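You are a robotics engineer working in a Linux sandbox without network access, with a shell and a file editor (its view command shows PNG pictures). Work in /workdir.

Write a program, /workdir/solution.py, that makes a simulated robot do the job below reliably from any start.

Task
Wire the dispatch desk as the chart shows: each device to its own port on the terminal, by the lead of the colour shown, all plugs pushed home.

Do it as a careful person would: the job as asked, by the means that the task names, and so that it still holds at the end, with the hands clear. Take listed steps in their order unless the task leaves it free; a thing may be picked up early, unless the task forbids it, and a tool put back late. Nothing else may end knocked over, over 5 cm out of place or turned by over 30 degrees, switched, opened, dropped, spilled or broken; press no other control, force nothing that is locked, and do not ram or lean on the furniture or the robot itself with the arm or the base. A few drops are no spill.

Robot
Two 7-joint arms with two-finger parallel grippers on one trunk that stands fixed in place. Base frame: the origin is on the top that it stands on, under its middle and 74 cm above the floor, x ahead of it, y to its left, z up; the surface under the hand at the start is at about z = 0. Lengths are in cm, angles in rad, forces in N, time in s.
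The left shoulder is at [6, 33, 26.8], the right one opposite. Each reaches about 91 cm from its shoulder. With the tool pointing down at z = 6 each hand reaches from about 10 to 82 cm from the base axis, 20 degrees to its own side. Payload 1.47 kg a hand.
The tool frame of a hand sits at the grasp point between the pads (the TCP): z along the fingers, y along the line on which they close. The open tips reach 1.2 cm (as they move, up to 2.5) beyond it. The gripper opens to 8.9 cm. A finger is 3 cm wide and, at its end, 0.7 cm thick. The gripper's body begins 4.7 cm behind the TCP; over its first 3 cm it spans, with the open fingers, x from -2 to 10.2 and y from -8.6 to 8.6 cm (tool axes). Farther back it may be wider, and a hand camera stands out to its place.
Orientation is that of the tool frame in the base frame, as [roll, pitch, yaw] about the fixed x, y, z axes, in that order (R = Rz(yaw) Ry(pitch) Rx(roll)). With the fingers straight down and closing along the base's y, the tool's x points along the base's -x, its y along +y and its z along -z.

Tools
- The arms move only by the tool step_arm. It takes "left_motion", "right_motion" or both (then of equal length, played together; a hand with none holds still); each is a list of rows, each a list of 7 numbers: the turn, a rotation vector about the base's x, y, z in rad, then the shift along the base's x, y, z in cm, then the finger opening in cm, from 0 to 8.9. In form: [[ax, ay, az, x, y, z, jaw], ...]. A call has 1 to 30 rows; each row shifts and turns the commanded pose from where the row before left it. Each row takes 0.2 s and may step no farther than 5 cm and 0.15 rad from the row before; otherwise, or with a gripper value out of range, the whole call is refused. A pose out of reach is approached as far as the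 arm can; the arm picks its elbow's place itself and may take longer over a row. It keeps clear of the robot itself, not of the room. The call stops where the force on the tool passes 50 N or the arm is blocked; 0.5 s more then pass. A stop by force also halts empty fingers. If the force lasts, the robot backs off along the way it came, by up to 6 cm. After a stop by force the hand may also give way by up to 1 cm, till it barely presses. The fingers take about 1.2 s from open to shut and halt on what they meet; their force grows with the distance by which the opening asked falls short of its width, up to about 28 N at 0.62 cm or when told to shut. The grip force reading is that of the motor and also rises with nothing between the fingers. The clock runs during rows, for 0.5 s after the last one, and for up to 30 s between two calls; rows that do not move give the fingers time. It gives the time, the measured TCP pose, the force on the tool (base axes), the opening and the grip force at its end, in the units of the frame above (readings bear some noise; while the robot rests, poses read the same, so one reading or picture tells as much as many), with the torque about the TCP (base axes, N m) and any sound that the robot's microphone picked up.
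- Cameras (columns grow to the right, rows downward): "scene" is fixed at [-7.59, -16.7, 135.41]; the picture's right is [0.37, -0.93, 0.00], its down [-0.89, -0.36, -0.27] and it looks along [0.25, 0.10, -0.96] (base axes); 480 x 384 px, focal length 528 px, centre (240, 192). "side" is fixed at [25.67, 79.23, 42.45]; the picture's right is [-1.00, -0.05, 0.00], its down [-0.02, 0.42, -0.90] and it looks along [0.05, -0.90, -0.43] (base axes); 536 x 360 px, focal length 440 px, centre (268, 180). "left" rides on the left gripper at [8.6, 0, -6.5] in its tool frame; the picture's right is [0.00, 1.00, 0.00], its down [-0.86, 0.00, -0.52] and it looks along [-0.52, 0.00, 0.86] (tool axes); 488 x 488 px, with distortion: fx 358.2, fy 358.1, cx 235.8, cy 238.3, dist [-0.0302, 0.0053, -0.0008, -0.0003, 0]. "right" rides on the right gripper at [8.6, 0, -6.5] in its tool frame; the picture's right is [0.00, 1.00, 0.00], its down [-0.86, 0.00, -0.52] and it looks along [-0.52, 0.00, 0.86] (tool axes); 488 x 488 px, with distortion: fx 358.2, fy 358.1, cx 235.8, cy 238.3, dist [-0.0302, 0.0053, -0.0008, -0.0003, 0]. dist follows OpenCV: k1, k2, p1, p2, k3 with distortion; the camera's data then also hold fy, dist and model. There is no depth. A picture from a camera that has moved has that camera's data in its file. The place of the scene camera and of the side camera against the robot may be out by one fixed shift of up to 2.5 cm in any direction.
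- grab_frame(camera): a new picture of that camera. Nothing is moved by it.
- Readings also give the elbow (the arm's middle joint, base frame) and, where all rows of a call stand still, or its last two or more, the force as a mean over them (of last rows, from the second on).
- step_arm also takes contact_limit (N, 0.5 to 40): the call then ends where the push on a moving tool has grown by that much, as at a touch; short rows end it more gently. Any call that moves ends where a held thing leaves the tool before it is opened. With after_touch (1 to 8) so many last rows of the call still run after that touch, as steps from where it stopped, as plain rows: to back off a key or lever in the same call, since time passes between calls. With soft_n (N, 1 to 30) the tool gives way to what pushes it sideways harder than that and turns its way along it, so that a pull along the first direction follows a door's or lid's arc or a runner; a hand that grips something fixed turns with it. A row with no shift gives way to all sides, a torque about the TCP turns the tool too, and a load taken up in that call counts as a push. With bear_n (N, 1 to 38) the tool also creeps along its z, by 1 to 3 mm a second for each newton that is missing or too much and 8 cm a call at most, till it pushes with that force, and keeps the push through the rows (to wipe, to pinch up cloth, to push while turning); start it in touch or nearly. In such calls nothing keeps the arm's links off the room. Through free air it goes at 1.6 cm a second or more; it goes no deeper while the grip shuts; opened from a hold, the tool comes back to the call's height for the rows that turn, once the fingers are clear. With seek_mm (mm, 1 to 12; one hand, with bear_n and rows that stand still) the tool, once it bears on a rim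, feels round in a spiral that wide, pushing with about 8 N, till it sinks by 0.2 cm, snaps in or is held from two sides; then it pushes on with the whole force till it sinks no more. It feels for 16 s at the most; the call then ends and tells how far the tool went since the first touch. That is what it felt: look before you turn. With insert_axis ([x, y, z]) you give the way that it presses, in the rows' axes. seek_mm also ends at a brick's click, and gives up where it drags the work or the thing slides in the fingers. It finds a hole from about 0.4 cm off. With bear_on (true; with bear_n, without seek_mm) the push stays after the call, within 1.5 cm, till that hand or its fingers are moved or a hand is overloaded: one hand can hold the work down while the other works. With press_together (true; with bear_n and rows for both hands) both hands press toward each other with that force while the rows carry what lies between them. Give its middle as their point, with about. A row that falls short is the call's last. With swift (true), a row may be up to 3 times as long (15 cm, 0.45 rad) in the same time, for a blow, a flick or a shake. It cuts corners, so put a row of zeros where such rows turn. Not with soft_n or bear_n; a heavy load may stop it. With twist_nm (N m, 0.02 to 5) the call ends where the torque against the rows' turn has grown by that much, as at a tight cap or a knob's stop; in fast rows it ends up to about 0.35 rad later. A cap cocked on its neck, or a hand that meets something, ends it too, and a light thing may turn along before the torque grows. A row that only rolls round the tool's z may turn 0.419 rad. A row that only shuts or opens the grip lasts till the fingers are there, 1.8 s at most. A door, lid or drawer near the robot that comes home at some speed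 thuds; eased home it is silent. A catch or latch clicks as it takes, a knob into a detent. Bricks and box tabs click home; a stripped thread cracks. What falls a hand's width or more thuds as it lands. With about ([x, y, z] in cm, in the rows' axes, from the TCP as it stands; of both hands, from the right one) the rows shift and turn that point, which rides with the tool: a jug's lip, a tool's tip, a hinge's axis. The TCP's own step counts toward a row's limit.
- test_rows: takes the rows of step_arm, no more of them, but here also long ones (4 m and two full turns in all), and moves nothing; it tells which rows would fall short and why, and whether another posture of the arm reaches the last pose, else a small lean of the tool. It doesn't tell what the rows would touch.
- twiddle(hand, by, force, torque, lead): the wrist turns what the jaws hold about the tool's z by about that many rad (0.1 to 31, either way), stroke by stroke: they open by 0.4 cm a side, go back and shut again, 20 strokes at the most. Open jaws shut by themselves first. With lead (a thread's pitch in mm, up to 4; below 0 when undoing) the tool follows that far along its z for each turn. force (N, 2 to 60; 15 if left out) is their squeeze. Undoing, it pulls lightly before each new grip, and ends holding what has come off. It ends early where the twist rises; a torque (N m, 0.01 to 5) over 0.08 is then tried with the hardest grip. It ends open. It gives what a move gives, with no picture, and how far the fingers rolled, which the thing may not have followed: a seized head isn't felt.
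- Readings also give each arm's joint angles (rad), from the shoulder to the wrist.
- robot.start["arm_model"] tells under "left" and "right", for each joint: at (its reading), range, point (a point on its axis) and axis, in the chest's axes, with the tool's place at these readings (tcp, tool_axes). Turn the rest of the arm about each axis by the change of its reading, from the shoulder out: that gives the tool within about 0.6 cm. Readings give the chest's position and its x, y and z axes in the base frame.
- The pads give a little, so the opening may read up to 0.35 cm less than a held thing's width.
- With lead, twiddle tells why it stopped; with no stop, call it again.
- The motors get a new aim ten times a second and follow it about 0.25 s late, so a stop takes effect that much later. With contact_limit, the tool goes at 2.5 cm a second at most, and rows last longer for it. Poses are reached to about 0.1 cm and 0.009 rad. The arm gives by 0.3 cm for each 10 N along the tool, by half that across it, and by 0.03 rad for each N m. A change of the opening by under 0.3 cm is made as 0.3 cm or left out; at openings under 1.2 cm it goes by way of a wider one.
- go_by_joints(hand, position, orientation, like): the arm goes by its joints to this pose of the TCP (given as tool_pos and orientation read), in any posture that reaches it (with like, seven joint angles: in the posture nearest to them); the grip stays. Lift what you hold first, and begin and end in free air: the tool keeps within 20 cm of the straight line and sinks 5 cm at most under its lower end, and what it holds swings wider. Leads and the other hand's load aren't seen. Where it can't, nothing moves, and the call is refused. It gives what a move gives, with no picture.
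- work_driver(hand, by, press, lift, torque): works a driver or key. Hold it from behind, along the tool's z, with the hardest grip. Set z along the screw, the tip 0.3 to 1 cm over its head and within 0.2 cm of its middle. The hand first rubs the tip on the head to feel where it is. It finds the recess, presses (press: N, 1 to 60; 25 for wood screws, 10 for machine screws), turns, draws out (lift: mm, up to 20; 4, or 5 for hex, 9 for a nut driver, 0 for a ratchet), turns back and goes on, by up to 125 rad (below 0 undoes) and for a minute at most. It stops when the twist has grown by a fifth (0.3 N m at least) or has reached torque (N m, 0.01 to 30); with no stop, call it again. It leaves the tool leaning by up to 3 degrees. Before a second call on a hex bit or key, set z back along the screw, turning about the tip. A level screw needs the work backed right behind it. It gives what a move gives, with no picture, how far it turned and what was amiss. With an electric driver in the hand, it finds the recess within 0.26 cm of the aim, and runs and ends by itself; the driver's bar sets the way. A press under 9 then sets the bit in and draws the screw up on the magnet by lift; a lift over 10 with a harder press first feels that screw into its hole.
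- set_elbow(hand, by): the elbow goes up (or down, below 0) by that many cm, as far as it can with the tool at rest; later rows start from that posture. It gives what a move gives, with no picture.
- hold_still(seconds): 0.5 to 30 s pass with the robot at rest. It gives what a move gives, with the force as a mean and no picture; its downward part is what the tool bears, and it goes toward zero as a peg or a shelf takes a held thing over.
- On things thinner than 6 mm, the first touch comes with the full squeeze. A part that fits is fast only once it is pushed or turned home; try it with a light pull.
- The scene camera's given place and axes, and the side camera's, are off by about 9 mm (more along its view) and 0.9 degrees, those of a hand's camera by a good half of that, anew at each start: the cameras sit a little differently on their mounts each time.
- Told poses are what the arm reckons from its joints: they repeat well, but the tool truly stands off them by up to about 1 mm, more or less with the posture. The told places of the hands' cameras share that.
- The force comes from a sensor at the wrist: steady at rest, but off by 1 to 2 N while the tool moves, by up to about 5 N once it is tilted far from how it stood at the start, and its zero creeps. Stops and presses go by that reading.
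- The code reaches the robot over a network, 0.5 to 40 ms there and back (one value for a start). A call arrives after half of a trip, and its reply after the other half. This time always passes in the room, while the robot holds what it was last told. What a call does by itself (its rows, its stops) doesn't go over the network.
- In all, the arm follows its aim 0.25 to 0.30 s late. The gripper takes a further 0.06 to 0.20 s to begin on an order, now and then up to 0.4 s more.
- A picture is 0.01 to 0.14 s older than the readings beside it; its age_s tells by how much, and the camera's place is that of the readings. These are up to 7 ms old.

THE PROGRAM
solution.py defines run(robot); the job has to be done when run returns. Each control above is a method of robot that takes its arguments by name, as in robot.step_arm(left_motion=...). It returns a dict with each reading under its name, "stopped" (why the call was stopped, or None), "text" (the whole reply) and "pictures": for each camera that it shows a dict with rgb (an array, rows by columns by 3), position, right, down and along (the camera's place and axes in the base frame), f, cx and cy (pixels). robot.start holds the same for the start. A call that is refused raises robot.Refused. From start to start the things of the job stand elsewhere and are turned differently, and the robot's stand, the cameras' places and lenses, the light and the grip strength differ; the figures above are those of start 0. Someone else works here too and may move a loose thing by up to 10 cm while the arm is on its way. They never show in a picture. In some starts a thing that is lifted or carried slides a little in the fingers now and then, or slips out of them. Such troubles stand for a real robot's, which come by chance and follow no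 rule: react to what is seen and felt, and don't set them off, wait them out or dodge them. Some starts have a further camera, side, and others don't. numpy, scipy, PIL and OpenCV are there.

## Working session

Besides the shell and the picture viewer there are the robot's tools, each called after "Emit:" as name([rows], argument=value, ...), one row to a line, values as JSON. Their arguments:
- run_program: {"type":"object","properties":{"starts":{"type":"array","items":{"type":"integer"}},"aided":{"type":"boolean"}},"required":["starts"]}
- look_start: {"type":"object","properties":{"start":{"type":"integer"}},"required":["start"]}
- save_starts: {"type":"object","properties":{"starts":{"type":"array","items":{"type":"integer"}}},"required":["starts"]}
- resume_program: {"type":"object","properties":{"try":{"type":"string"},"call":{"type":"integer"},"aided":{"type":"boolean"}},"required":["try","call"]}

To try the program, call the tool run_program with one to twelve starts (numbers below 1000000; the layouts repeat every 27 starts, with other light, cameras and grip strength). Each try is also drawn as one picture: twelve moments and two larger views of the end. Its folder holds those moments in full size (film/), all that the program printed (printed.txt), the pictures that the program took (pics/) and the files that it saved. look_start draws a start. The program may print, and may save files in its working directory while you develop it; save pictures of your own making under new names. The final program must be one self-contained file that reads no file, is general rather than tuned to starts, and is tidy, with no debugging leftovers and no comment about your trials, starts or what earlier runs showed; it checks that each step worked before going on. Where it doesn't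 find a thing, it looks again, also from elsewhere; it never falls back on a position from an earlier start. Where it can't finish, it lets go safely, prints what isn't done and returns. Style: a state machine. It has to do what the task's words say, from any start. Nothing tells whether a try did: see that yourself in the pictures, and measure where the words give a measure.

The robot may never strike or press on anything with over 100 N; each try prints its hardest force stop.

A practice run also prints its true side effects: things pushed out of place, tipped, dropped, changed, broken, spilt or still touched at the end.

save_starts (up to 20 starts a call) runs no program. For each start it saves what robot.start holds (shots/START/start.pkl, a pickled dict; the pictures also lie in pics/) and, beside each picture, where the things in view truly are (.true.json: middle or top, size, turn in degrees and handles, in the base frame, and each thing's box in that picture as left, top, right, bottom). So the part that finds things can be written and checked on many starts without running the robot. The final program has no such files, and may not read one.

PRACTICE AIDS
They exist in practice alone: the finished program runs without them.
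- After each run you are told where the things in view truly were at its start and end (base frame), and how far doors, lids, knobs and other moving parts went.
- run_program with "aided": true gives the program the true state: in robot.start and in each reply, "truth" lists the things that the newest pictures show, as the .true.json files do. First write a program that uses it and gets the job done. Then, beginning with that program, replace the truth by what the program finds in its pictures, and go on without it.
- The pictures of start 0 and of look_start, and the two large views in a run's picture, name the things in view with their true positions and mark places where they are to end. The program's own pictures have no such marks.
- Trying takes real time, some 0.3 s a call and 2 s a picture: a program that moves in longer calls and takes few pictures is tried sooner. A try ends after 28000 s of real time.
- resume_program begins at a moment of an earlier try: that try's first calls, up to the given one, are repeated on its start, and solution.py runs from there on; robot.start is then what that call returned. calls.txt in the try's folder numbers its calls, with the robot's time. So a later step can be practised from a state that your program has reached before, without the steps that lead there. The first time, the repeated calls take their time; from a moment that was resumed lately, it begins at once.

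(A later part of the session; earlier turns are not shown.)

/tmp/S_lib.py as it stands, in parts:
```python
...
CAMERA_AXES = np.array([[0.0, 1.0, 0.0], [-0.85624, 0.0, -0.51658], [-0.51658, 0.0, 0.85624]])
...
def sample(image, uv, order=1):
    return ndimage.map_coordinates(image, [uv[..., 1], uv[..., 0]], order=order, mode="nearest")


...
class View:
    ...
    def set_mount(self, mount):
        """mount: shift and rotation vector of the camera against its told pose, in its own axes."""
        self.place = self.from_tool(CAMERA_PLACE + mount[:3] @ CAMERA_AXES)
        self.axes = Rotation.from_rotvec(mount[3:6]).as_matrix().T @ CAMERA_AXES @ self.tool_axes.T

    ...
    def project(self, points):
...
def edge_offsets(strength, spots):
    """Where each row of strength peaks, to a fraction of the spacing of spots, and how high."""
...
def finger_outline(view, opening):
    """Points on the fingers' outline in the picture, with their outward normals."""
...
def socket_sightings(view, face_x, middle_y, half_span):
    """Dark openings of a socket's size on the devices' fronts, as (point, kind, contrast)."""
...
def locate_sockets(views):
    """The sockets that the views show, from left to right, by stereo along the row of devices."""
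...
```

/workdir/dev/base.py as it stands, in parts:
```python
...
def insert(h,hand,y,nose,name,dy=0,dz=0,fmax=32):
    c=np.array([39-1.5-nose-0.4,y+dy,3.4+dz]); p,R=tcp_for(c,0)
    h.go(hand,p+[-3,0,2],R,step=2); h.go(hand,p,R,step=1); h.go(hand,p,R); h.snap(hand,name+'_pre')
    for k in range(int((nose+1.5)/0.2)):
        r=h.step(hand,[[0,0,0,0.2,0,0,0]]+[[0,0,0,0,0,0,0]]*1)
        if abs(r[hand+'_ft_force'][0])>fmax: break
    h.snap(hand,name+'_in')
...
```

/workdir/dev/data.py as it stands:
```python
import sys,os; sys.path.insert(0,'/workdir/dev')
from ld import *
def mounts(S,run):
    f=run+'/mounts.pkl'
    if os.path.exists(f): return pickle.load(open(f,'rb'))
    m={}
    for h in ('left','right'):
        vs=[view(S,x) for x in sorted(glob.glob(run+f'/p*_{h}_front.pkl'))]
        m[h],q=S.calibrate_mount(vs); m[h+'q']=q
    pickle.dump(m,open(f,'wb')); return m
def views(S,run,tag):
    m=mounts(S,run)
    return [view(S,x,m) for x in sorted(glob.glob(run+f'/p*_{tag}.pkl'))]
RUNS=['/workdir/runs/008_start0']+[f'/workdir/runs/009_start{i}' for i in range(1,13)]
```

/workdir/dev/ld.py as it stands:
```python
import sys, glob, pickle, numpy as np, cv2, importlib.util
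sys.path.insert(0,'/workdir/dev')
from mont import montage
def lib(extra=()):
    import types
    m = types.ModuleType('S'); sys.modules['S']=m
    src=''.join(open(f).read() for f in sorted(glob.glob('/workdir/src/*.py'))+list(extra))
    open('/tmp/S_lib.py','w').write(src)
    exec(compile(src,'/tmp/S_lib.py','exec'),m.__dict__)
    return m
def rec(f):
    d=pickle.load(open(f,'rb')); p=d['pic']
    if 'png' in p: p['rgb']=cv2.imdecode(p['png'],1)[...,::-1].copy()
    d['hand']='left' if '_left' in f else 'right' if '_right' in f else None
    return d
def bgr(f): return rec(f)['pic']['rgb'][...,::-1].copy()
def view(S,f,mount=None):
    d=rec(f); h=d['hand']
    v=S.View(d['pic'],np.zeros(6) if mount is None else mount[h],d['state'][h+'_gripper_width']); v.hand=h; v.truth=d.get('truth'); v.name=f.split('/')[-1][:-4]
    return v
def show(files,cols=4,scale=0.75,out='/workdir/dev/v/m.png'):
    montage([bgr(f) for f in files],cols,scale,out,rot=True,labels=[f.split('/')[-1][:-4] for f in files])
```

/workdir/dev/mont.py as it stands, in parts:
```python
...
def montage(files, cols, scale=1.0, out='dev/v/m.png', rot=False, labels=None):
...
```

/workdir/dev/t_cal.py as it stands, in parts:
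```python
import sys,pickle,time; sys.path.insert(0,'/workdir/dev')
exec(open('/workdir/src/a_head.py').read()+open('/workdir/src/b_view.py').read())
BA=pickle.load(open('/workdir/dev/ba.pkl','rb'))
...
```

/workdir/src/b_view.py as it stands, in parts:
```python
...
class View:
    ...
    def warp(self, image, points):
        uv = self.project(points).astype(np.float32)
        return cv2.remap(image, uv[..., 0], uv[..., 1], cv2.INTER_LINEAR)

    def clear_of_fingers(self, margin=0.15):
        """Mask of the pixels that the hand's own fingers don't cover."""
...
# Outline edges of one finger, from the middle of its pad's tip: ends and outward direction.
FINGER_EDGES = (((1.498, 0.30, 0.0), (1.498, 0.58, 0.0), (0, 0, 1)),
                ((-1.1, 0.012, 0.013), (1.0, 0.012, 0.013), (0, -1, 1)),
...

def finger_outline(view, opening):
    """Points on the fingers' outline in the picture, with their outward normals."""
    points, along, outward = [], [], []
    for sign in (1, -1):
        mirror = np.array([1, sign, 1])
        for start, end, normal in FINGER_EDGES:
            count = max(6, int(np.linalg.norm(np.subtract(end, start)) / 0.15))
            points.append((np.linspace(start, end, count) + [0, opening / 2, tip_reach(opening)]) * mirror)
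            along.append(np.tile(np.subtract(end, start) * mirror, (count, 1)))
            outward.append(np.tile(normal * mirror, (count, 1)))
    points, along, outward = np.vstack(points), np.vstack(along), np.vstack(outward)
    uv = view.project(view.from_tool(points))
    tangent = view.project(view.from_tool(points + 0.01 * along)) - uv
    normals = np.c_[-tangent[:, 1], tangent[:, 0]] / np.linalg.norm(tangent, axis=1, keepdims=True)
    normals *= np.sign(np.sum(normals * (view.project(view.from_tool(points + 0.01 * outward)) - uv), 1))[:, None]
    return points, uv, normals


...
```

```bash
cd /workdir && cat > dev/t_ba.py <<'EOF'
import sys,time; sys.path.insert(0,'dev')
from data import *
from scipy.optimize import least_squares
S=lib(); np.set_printoptions(precision=2,suppress=True,linewidth=200)
for i in (6,7,12,2,1,5):
    r=RUNS[i]
    vs=views(S,r,'front'); ts=views(S,r,'top'); m=mounts(S,r)
    so=S.locate_sockets(vs); P=np.array([s.place for s in so])
    print(i,'mounts',[(m[h][:3],np.degrees(m[h][3:])) for h in S.HANDS])
    obs=[]
    for v in vs+ts:
        d=[]
        for p,k,c in S.socket_sightings(v,P[0,0],v.place[1],16):
            j=np.linalg.norm(P-p,axis=1).argmin()
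            if abs(P[j,1]-p[1])<0.6 and abs(P[j,2]-p[2])<1.3 and c>0.25: obs.append((v,j,v.project(p))); d.append(p[2]-3.4)
        if d: print('   ',v.name,len(d),np.round(np.mean(d),2),end='')
    print()
    def res(x,parts=False):
        out=[]
        for k,h in enumerate(S.HANDS):
            d=x[6*k:6*k+6]
            # keep the fingers' image: turn about the point between the finger tips
            c=(np.array([0.5,0,1.0])-S.CAMERA_PLACE)@S.CAMERA_AXES.T
            mm=m[h]+np.r_[d[:3]+c-S.Rotation.from_rotvec(d[3:]).apply(c),d[3:]]
            for v in vs+ts:
                if v.hand==h: v.set_mount(mm)
            out+=[d[:3]/[0.03,0.03,0.08],d[3:]/[0.01,0.01,0.002]]
        for v,j,uv in obs:
            p=np.array([x[12],x[14+j],x[13]]); out.append((v.project(p)-uv)*np.linalg.norm(p-v.place)/358/0.06)
        return np.concatenate(out)
    f=least_squares(res,np.r_[np.zeros(12),P[0,0],P[:,2].mean(),P[:,1]],loss='soft_l1')
    x=f.x; print('  X %.2f z %.2f y0 %.2f'%(x[12],x[13],x[18]),x[:3],np.degrees(x[3:6]),x[6:9],np.degrees(x[9:12]),'rms',np.sqrt(np.mean(f.fun**2)).round(2))
EOF
python3 dev/t_ba.py
```

```text
6 mounts [(array([-0.41,  0.62, -0.58]), array([-0.07, -0.34,  0.55])), (array([ 0.02,  0.65, -1.28]), array([-0.23,  0.2 , -0.16]))]
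    p001_right_front 5 -0.35    p002_left_front 1 -0.17    p003_right_front 3 -0.33    p004_left_front 2 -0.05    p005_right_front 2 -0.38    p006_left_front 3 -0.19    p007_right_front 1 -0.36    p008_left_front 5 -0.25    p011_left_top 4 -0.48    p012_right_top 1 -0.79    p013_left_top 2 -0.25    p014_right_top 3 -0.72    p016_right_top 4 -0.62
  X 38.86 z 3.28 y0 2.88 [ 0.01 -0.02  0.05] [-0.24 -0.37 -0.  ] [-0.01  0.03 -0.07] [-0.39  0.18 -0.05] rms 0.7
7 mounts [(array([-0.2 , -1.08, -0.09]), array([ 0.09, -0.2 , -0.15])), (array([-0.61,  0.56,  0.09]), array([-0.2 ,  0.08, -0.6 ]))]
    p001_right_front 5 -0.07    p003_right_front 6 0.1    p004_left_front 1 0.23    p005_right_front 3 0.09    p006_left_front 2 0.2    p007_right_front 2 0.05    p008_left_front 2 0.23    p009_right_front 1 0.04    p011_left_top 5 0.26    p012_right_top 1 -0.19    p013_left_top 2 0.27    p014_right_top 3 -0.1    p015_left_top 1 0.3    p016_right_top 4 -0.06
  X 38.93 z 3.50 y0 -11.99 [ 0.01 -0.01 -0.02] [ 0.03 -0.01  0.04] [ 0.    0.01 -0.03] [-0.35 -0.06 -0.03] rms 0.31
12 mounts [(array([ 0.37, -0.95,  0.51]), array([ 0.04, -0.05,  0.17])), (array([-0.13, -0.37,  0.13]), array([-0.21, -0.54, -0.25]))]
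    p001_right_front 6 -0.03    p002_left_front 1 -0.17    p003_right_front 4 -0.03    p004_left_front 2 -0.09    p005_right_front 3 0.01    p006_left_front 3 -0.14    p007_right_front 1 -0.03    p008_left_front 5 -0.07    p011_left_top 6 -0.38    p012_right_top 1 -0.06    p013_left_top 2 -0.32    p014_right_top 3 -0.07    p015_left_top 1 -0.31    p016_right_top 4 -0.12
  X 38.97 z 3.43 y0 -1.97 [-0.01  0.    0.08] [-0.45 -0.23  0.07] [ 0.01  0.01 -0.03] [-0.04  0.09  0.06] rms 0.43
2 mounts [(array([-0.11, -0.27,  0.06]), array([-0.36,  0.35, -0.13])), (array([-0.  , -0.13,  0.11]), array([ 0.12, -0.11,  0.27]))]
    p001_right_front 6 0.04    p002_left_front 1 -0.11    p003_right_front 4 0.07    p004_left_front 2 -0.05    p005_right_front 3 0.12    p006_left_front 3 -0.05    p007_right_front 2 0.14    p008_left_front 5 -0.1    p011_left_top 5 -0.22    p012_right_top 1 0.29    p013_left_top 2 -0.15    p014_right_top 3 0.24    p016_right_top 5 0.22
  X 39.00 z 3.39 y0 -1.98 [-0.01  0.    0.02] [-0.24  0.24 -0.23] [0.01 0.   0.01] [ 0.22  0.09 -0.02] rms 0.42
1 mounts [(array([-0.5 ,  0.19,  0.87]), array([-0.37, -0.07, -0.57])), (array([ 0.49, -0.27,  0.21]), array([ 0.04, -0.45, -0.13]))]
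    p001_right_front 6 -0.06    p002_left_front 1 0.06    p003_right_front 4 -0.04    p004_left_front 2 0.08    p005_right_front 3 -0.05    p006_left_front 2 0.11    p007_right_front 2 -0.05    p008_left_front 5 0.07    p011_left_top 4 -0.01    p012_right_top 1 -0.18    p013_left_top 2 -0.07    p014_right_top 3 -0.21    p016_right_top 5 -0.07
  X 38.85 z 3.44 y0 -2.01 [ 0.   -0.02 -0.04] [-0.11 -0.06  0.06] [-0.    0.03  0.03] [-0.18 -0.05  0.03] rms 0.35
5 mounts [(array([-0.26, -0.18, -0.1 ]), array([ 0.14,  0.08, -0.05])), (array([ 0.33, -0.6 , -0.07]), array([ 0.16,  0.18, -0.2 ]))]
    p001_right_front 6 0.14    p002_left_front 1 0.04    p003_right_front 4 0.11    p004_left_front 2 0.05    p005_right_front 3 0.1    p006_left_front 3 0.05    p007_right_front 2 0.13    p008_left_front 5 -0.02    p011_left_top 4 0.03    p012_right_top 2 0.2    p013_left_top 2 0.07    p014_right_top 3 0.22    p016_right_top 5 0.25
  X 38.91 z 3.45 y0 -2.02 [0.01 0.01 0.03] [-0.02 -0.05 -0.03] [-0.01 -0.01 -0.01] [ 0.19  0.01 -0.07] rms 0.31
```

```bash
cd /workdir && python3 -c "
import sys,time; sys.path.insert(0,'dev')
from data import *
S=lib(); ims=[]
for i,k in ((6,9),(6,0),(5,9)):
    v=views(S,RUNS[i],'front')[k]
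    im=cv2.resize(v.rgb[...,::-1],None,fx=3,fy=3,interpolation=cv2.INTER_CUBIC); im=np.clip(im*1.6,0,255).astype(np.uint8)
    for u in S.finger_outline(v,v.opening)[1]: cv2.circle(im,tuple(np.round((u+.5)*3-.5).astype(int)),1,(0,0,255),-1)
    ims.append(im[840:1300]); print(v.focal,v.centre,v.dist,v.opening)
cv2.imwrite('dev/v/m.png',np.vstack(ims))
"
```

```text
[358.2 358.1] [235.8 238.3] [-0.0302  0.0053 -0.0008 -0.0003  0.    ] 6.49
[358.2 358.1] [235.8 238.3] [-0.0302  0.0053 -0.0008 -0.0003  0.    ] 6.49
[358.2 358.1] [235.8 238.3] [-0.0302  0.0053 -0.0008 -0.0003  0.    ] 6.48
```

View /workdir/dev/v/m.png

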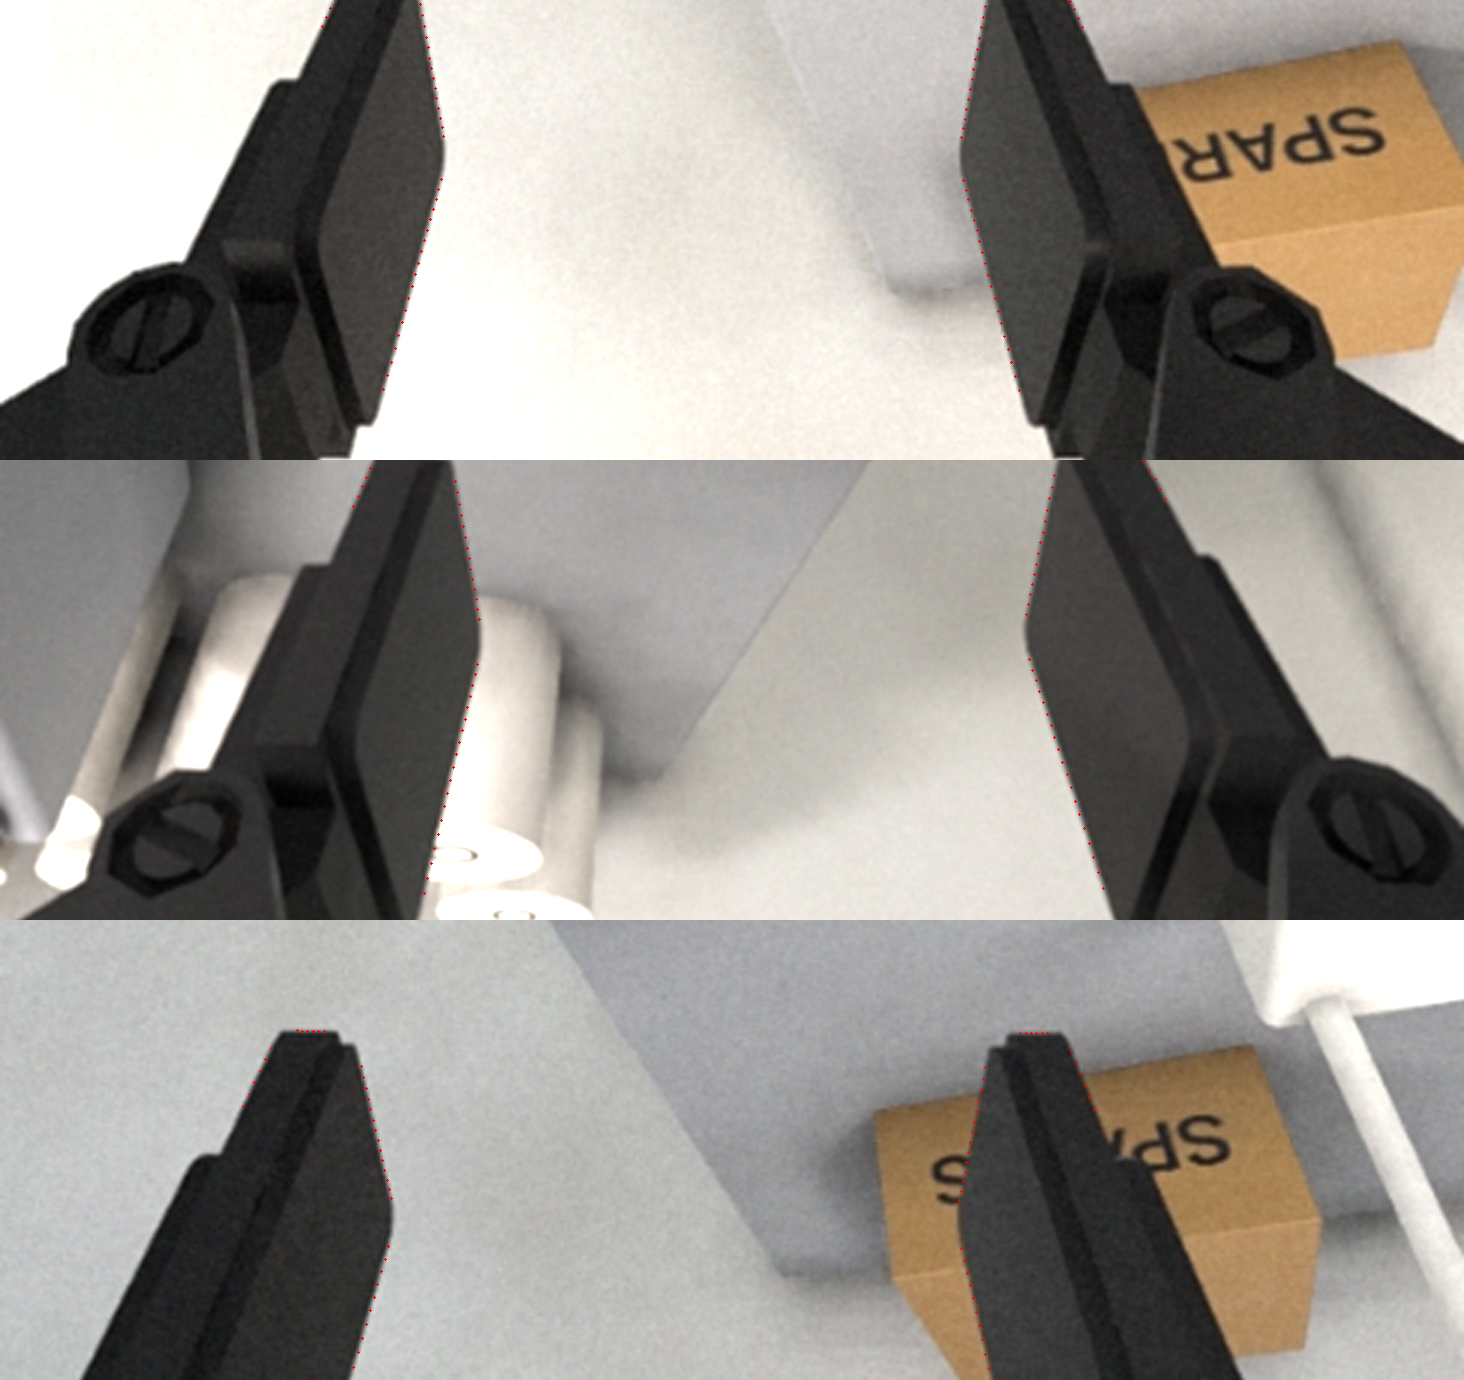

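```bash
cd /workdir && cat > dev/t_ba.py <<'EOF'
import sys,time; sys.path.insert(0,'dev')
from data import *
from scipy.optimize import least_squares
S=lib(); np.set_printoptions(precision=2,suppress=True,linewidth=200)
for i in range(1,13):
    r=RUNS[i]
    vs=views(S,r,'front'); ts=views(S,r,'top'); m=mounts(S,r)
    so=S.locate_sockets(vs); P=np.array([s.place for s in so])
    obs=[]
    for v in vs+ts:
        for p,k,c in S.socket_sightings(v,P[0,0],v.place[1],16):
            j=np.linalg.norm(P-p,axis=1).argmin()
            if abs(P[j,1]-p[1])<0.6 and abs(P[j,2]-p[2])<1.3 and c>0.25: obs.append((v,j,v.project(p)))
    f0=vs[0].focal.copy(); y0=round(P[4,1]); T=np.c_[np.full(10,39.),y0+np.array([33.5,19,7.2,3.6,0,-3.6,-7.2,-17,-27,-37.5]),np.full(10,3.4)]
    line=f'{i}'
    for h in S.HANDS:
      for fs in (1e-5,0.03):
        def res(d):
            c=(np.array([0.5,0,1.0])-S.CAMERA_PLACE)@S.CAMERA_AXES.T
            mm=m[h]+np.r_[d[:3]+c-S.Rotation.from_rotvec(d[3:6]).apply(c)-[0,0,d[6]*(c[2]-m[h][2])],d[3:6]]
            for v in vs+ts:
                if v.hand==h: v.set_mount(mm); v.focal=f0*(1+d[6])
            out=[d[:3]/[0.5,0.5,0.5],d[3:6]/[0.01,0.01,0.01],d[6:]/fs]
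            for v,j,uv in obs:
                if v.hand==h: out.append((v.project(T[j])-uv)*np.linalg.norm(T[j]-v.place)/358/0.05)
            return np.concatenate(out)
        f=least_squares(res,np.zeros(7),loss='soft_l1'); x=f.x
        line+=f'  | {x[:3]} {np.degrees(x[3:6])} '+(f'f{x[6]*100:.1f}%' if fs>0.01 else '')+f' rms{np.sqrt(np.mean(f.fun**2)):.2f}' if fs<0.01 else f' (f{x[6]*100:+.1f}% rms{np.sqrt(np.mean(f.fun**2)):.2f})'
    print(line)
EOF
python3 dev/t_ba.py
```

```text
1  | [ 0.02 -0.01  0.07] [-0.42 -0.09  0.07]  rms0.30 (f+0.4% rms0.29)  | [-0.04  0.08  0.11] [-0.34 -0.03  0.05]  rms0.55 (f-0.2% rms0.55)
2  | [-0.06  0.01  0.03] [-0.23  0.29 -0.27]  rms0.41 (f+0.6% rms0.39)  | [0.02 0.   0.03] [ 0.22  0.06 -0.04]  rms0.46 (f+0.1% rms0.46)
3  | [-0.09 -0.14  0.06] [-0.36 -0.09  0.14]  rms0.44 (f+1.1% rms0.39)  | [ 0.01 -0.    0.07] [-0.23 -0.14 -0.03]  rms0.36 (f-0.3% rms0.36)
4  | [ 0.06 -0.09  0.07] [-0.1  -0.15 -0.06]  rms0.46 (f+0.7% rms0.44)  | [ 0.01 -0.02  0.05] [-0.12  0.03 -0.08]  rms0.41 (f+0.6% rms0.39)
5  | [0.07 0.02 0.12] [-0.16 -0.16 -0.07]  rms0.37 (f+0.2% rms0.37)  | [-0.02 -0.02  0.06] [ 0.01  0.04 -0.08]  rms0.28 (f+0.4% rms0.27)
6  | [0.16 0.11 0.09] [-0.45 -0.48 -0.1 ]  rms0.88 (f-0.1% rms0.88)  | [ 0.05  0.27 -0.16] [-0.22  0.24 -0.12]  rms0.47 (f-0.3% rms0.46)
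7  | [ 0.02 -0.09  0.09] [-0.21 -0.04  0.06]  rms0.29 (f+0.8% rms0.23)  | [ 0.01 -0.04  0.04] [-0.49 -0.08 -0.03]  rms0.54 (f-0.4% rms0.53)
8  | [-0.08  0.08  0.17] [-0.17 -0.11 -0.07]  rms0.62 (f-0.3% rms0.61)  | [-0.03  0.1   0.05] [-0.39  0.07  0.05]  rms0.33 (f-0.5% rms0.32)
9  | [-0.03 -0.06  0.08] [-0.32 -0.   -0.08]  rms0.36 (f+0.2% rms0.36)  | [0.08 0.04 0.06] [-0.17 -0.03  0.03]  rms0.38 (f-0.4% rms0.36)
10  | [-0.04 -0.05  0.08] [ 0.07 -0.26  0.04]  rms0.46 (f+0.4% rms0.45)  | [-0.06  0.    0.05] [-0.28  0.27  0.01]  rms0.35 (f+0.3% rms0.35)
11  | [ 0.1  -0.12  0.07] [-0.52  0.15 -0.05]  rms1.08 (f+0.5% rms1.07)  | [0.04 0.02 0.08] [-0.11  0.21 -0.04]  rms0.43 (f-0.0% rms0.43)
12  | [-0.07 -0.02  0.13] [-0.55 -0.15  0.1 ]  rms0.65 (f-0.1% rms0.65)  | [-0.02 -0.01  0.02] [-0.12  0.07  0.08]  rms0.36 (f+0.3% rms0.35)
```

```bash
cd /workdir && cat > dev/t_refit.py <<'EOF'
import sys,time; sys.path.insert(0,'dev')
from data import *
from scipy.optimize import least_squares
S=lib(); np.set_printoptions(precision=3,suppress=True,linewidth=200)
d=np.r_[0,0,0.07,np.radians([-0.25,0,0])]
c=(np.array([0.5,0,1.0])-S.CAMERA_PLACE)@S.CAMERA_AXES.T
E0=np.array(S.FINGER_EDGES,float); data=[]
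for i in range(1,13):
    m=mounts(S,RUNS[i])
    for v in views(S,RUNS[i],'front')[:6]:
        pts,uv,n=S.finger_outline(v,v.opening)
        g=cv2.GaussianBlur(v.rgb.astype(np.float32).mean(2),(0,0),0.8); spots=np.arange(-2.5,2.51,.5)
        off,pk=S.edge_offsets(np.gradient(S.sample(g,uv[:,None]+spots[:,None]*n[:,None],3),axis=1),spots)
        good=(pk>3)&(uv.min(1)>3)&(uv.max(1)<484)
        v.set_mount(m[v.hand]+np.r_[d[:3]+c-S.Rotation.from_rotvec(d[3:]).apply(c),d[3:]])
        data.append((v,uv+off[:,None]*n,n,good))
def model(x):
    E=E0.copy(); x=x.reshape(4,2)
    for k in range(4):
        for e in range(2): E[k,e]+=x[k,e]*E0[k,2]/np.linalg.norm(E0[k,2])
    return E
def res(x):
    S.FINGER_EDGES=model(x)
    return np.concatenate([np.sum((S.finger_outline(v,v.opening)[1]-f)*n,1)[g] for v,f,n,g in data])
f=least_squares(res,np.zeros(8),loss='cauchy',f_scale=0.3,diff_step=None,x_scale=0.01)
print(f.x,np.median(np.abs(res(np.zeros(8)))),np.median(np.abs(f.fun))); print(model(f.x)[:,:2])
EOF
python3 dev/t_refit.py
```

```text
[ 0.017  0.019  0.017  0.02   0.005  0.005 -0.016 -0.018] 0.37735677955695807 0.14607455385764337
[[[ 1.498  0.3    0.017]
  [ 1.498  0.58   0.019]]

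 [[-1.1   -0.     0.025]
  [ 1.    -0.002  0.027]]

 [[-1.469  0.007 -3.2  ]
  [-1.469  0.007 -0.35 ]]

 [[ 1.588  0.69  -1.1  ]
  [ 1.588  0.688 -0.35 ]]]
```

```bash
cd /workdir && python3 - <<'EOF'
s=open('src/b_view.py').read()
a=s.index('FINGER_EDGES = '); b=s.index('\n\n\ndef finger_outline')
s=s[:a]+'''FINGER_EDGES = (((1.498, 0.30, 0.018), (1.498, 0.58, 0.018), (0, 0, 1)),
                ((-1.1, 0.0, 0.026), (1.0, 0.0, 0.026), (0, -1, 1)),
                ((-1.469, 0.007, -3.2), (-1.469, 0.007, -0.35), (0, -1, 0)),
                ((1.588, 0.689, -1.1), (1.588, 0.689, -0.35), (0, 1, 0)))'''+s[b:]
open('src/b_view.py','w').write(s)
EOF
rm runs/*/mounts.pkl
python3 -c "
import sys,time; sys.path.insert(0,'dev')
from data import *
S=lib(); np.set_printoptions(precision=2,suppress=True,linewidth=200)
rows=[]
for i,r in enumerate(RUNS):
    so=S.locate_sockets(views(S,r,'front')); P=np.array([s.place for s in so]); print(i,P[0,0].round(2),P[:,2]-3.4)
for i in (1,4,7,8,9,12):
    vs=views(S,RUNS[i],'top')
    Y,X=np.meshgrid(np.arange(80,-75,-0.1),np.arange(43,3,-0.1)); P=np.stack([X,Y,np.full_like(Y,.3)],-1)
    best=np.full(Y.shape,1e9); im=np.zeros(Y.shape+(3,),np.uint8)
    for v in vs:
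        d=np.where(v.warp(v.clear_of_fingers(),P)>0,np.abs(Y-v.place[1]),1e9); k=d<best; best[k]=d[k]; im[k]=v.warp(v.rgb,P)[k]
    rows.append(im[...,::-1])
montage(rows,2,0.55,'dev/v/m.png')
"
```

```text
0 38.99 [ 0.06  0.06  0.01  0.01  0.01  0.01 -0.06 -0.06 -0.05 -0.05]
1 38.9 [ 0.02  0.06  0.03 -0.04 -0.03 -0.09 -0.09 -0.1  -0.08 -0.07]
2 39.06 [-0.12 -0.1  -0.15 -0.09 -0.1  -0.01 -0.01  0.01  0.07  0.08]
3 39.04 [ 0.08  0.08  0.08  0.01  0.01 -0.07 -0.08 -0.08 -0.1  -0.1 ]
4 39.05 [ 0.07  0.07  0.06  0.06  0.05  0.   -0.   -0.04 -0.03 -0.02]
5 38.99 [-0.01 -0.04 -0.04  0.01 -0.    0.08  0.08  0.07  0.05  0.04]
6 38.97 [-0.15 -0.17 -0.25 -0.28 -0.34 -0.35 -0.36 -0.38 -0.4  -0.42]
7 38.93 [ 0.15  0.16  0.02 -0.04 -0.06 -0.05  0.01 -0.   -0.02 -0.04]
8 38.92 [-0.06 -0.06 -0.09 -0.09 -0.09 -0.13 -0.16 -0.15 -0.15 -0.12]
9 38.99 [-0.    0.02  0.02  0.02  0.01  0.02  0.02 -0.03 -0.06 -0.1 ]
10 39.03 [ 0.04  0.08  0.02  0.03  0.03 -0.07 -0.08 -0.09 -0.08 -0.07]
11 38.95 [0.08 0.1  0.06 0.04 0.04 0.03 0.02 0.01 0.03 0.05]
12 39.06 [-0.18 -0.16 -0.11 -0.1  -0.08 -0.08 -0.08 -0.07 -0.03 -0.04]
```

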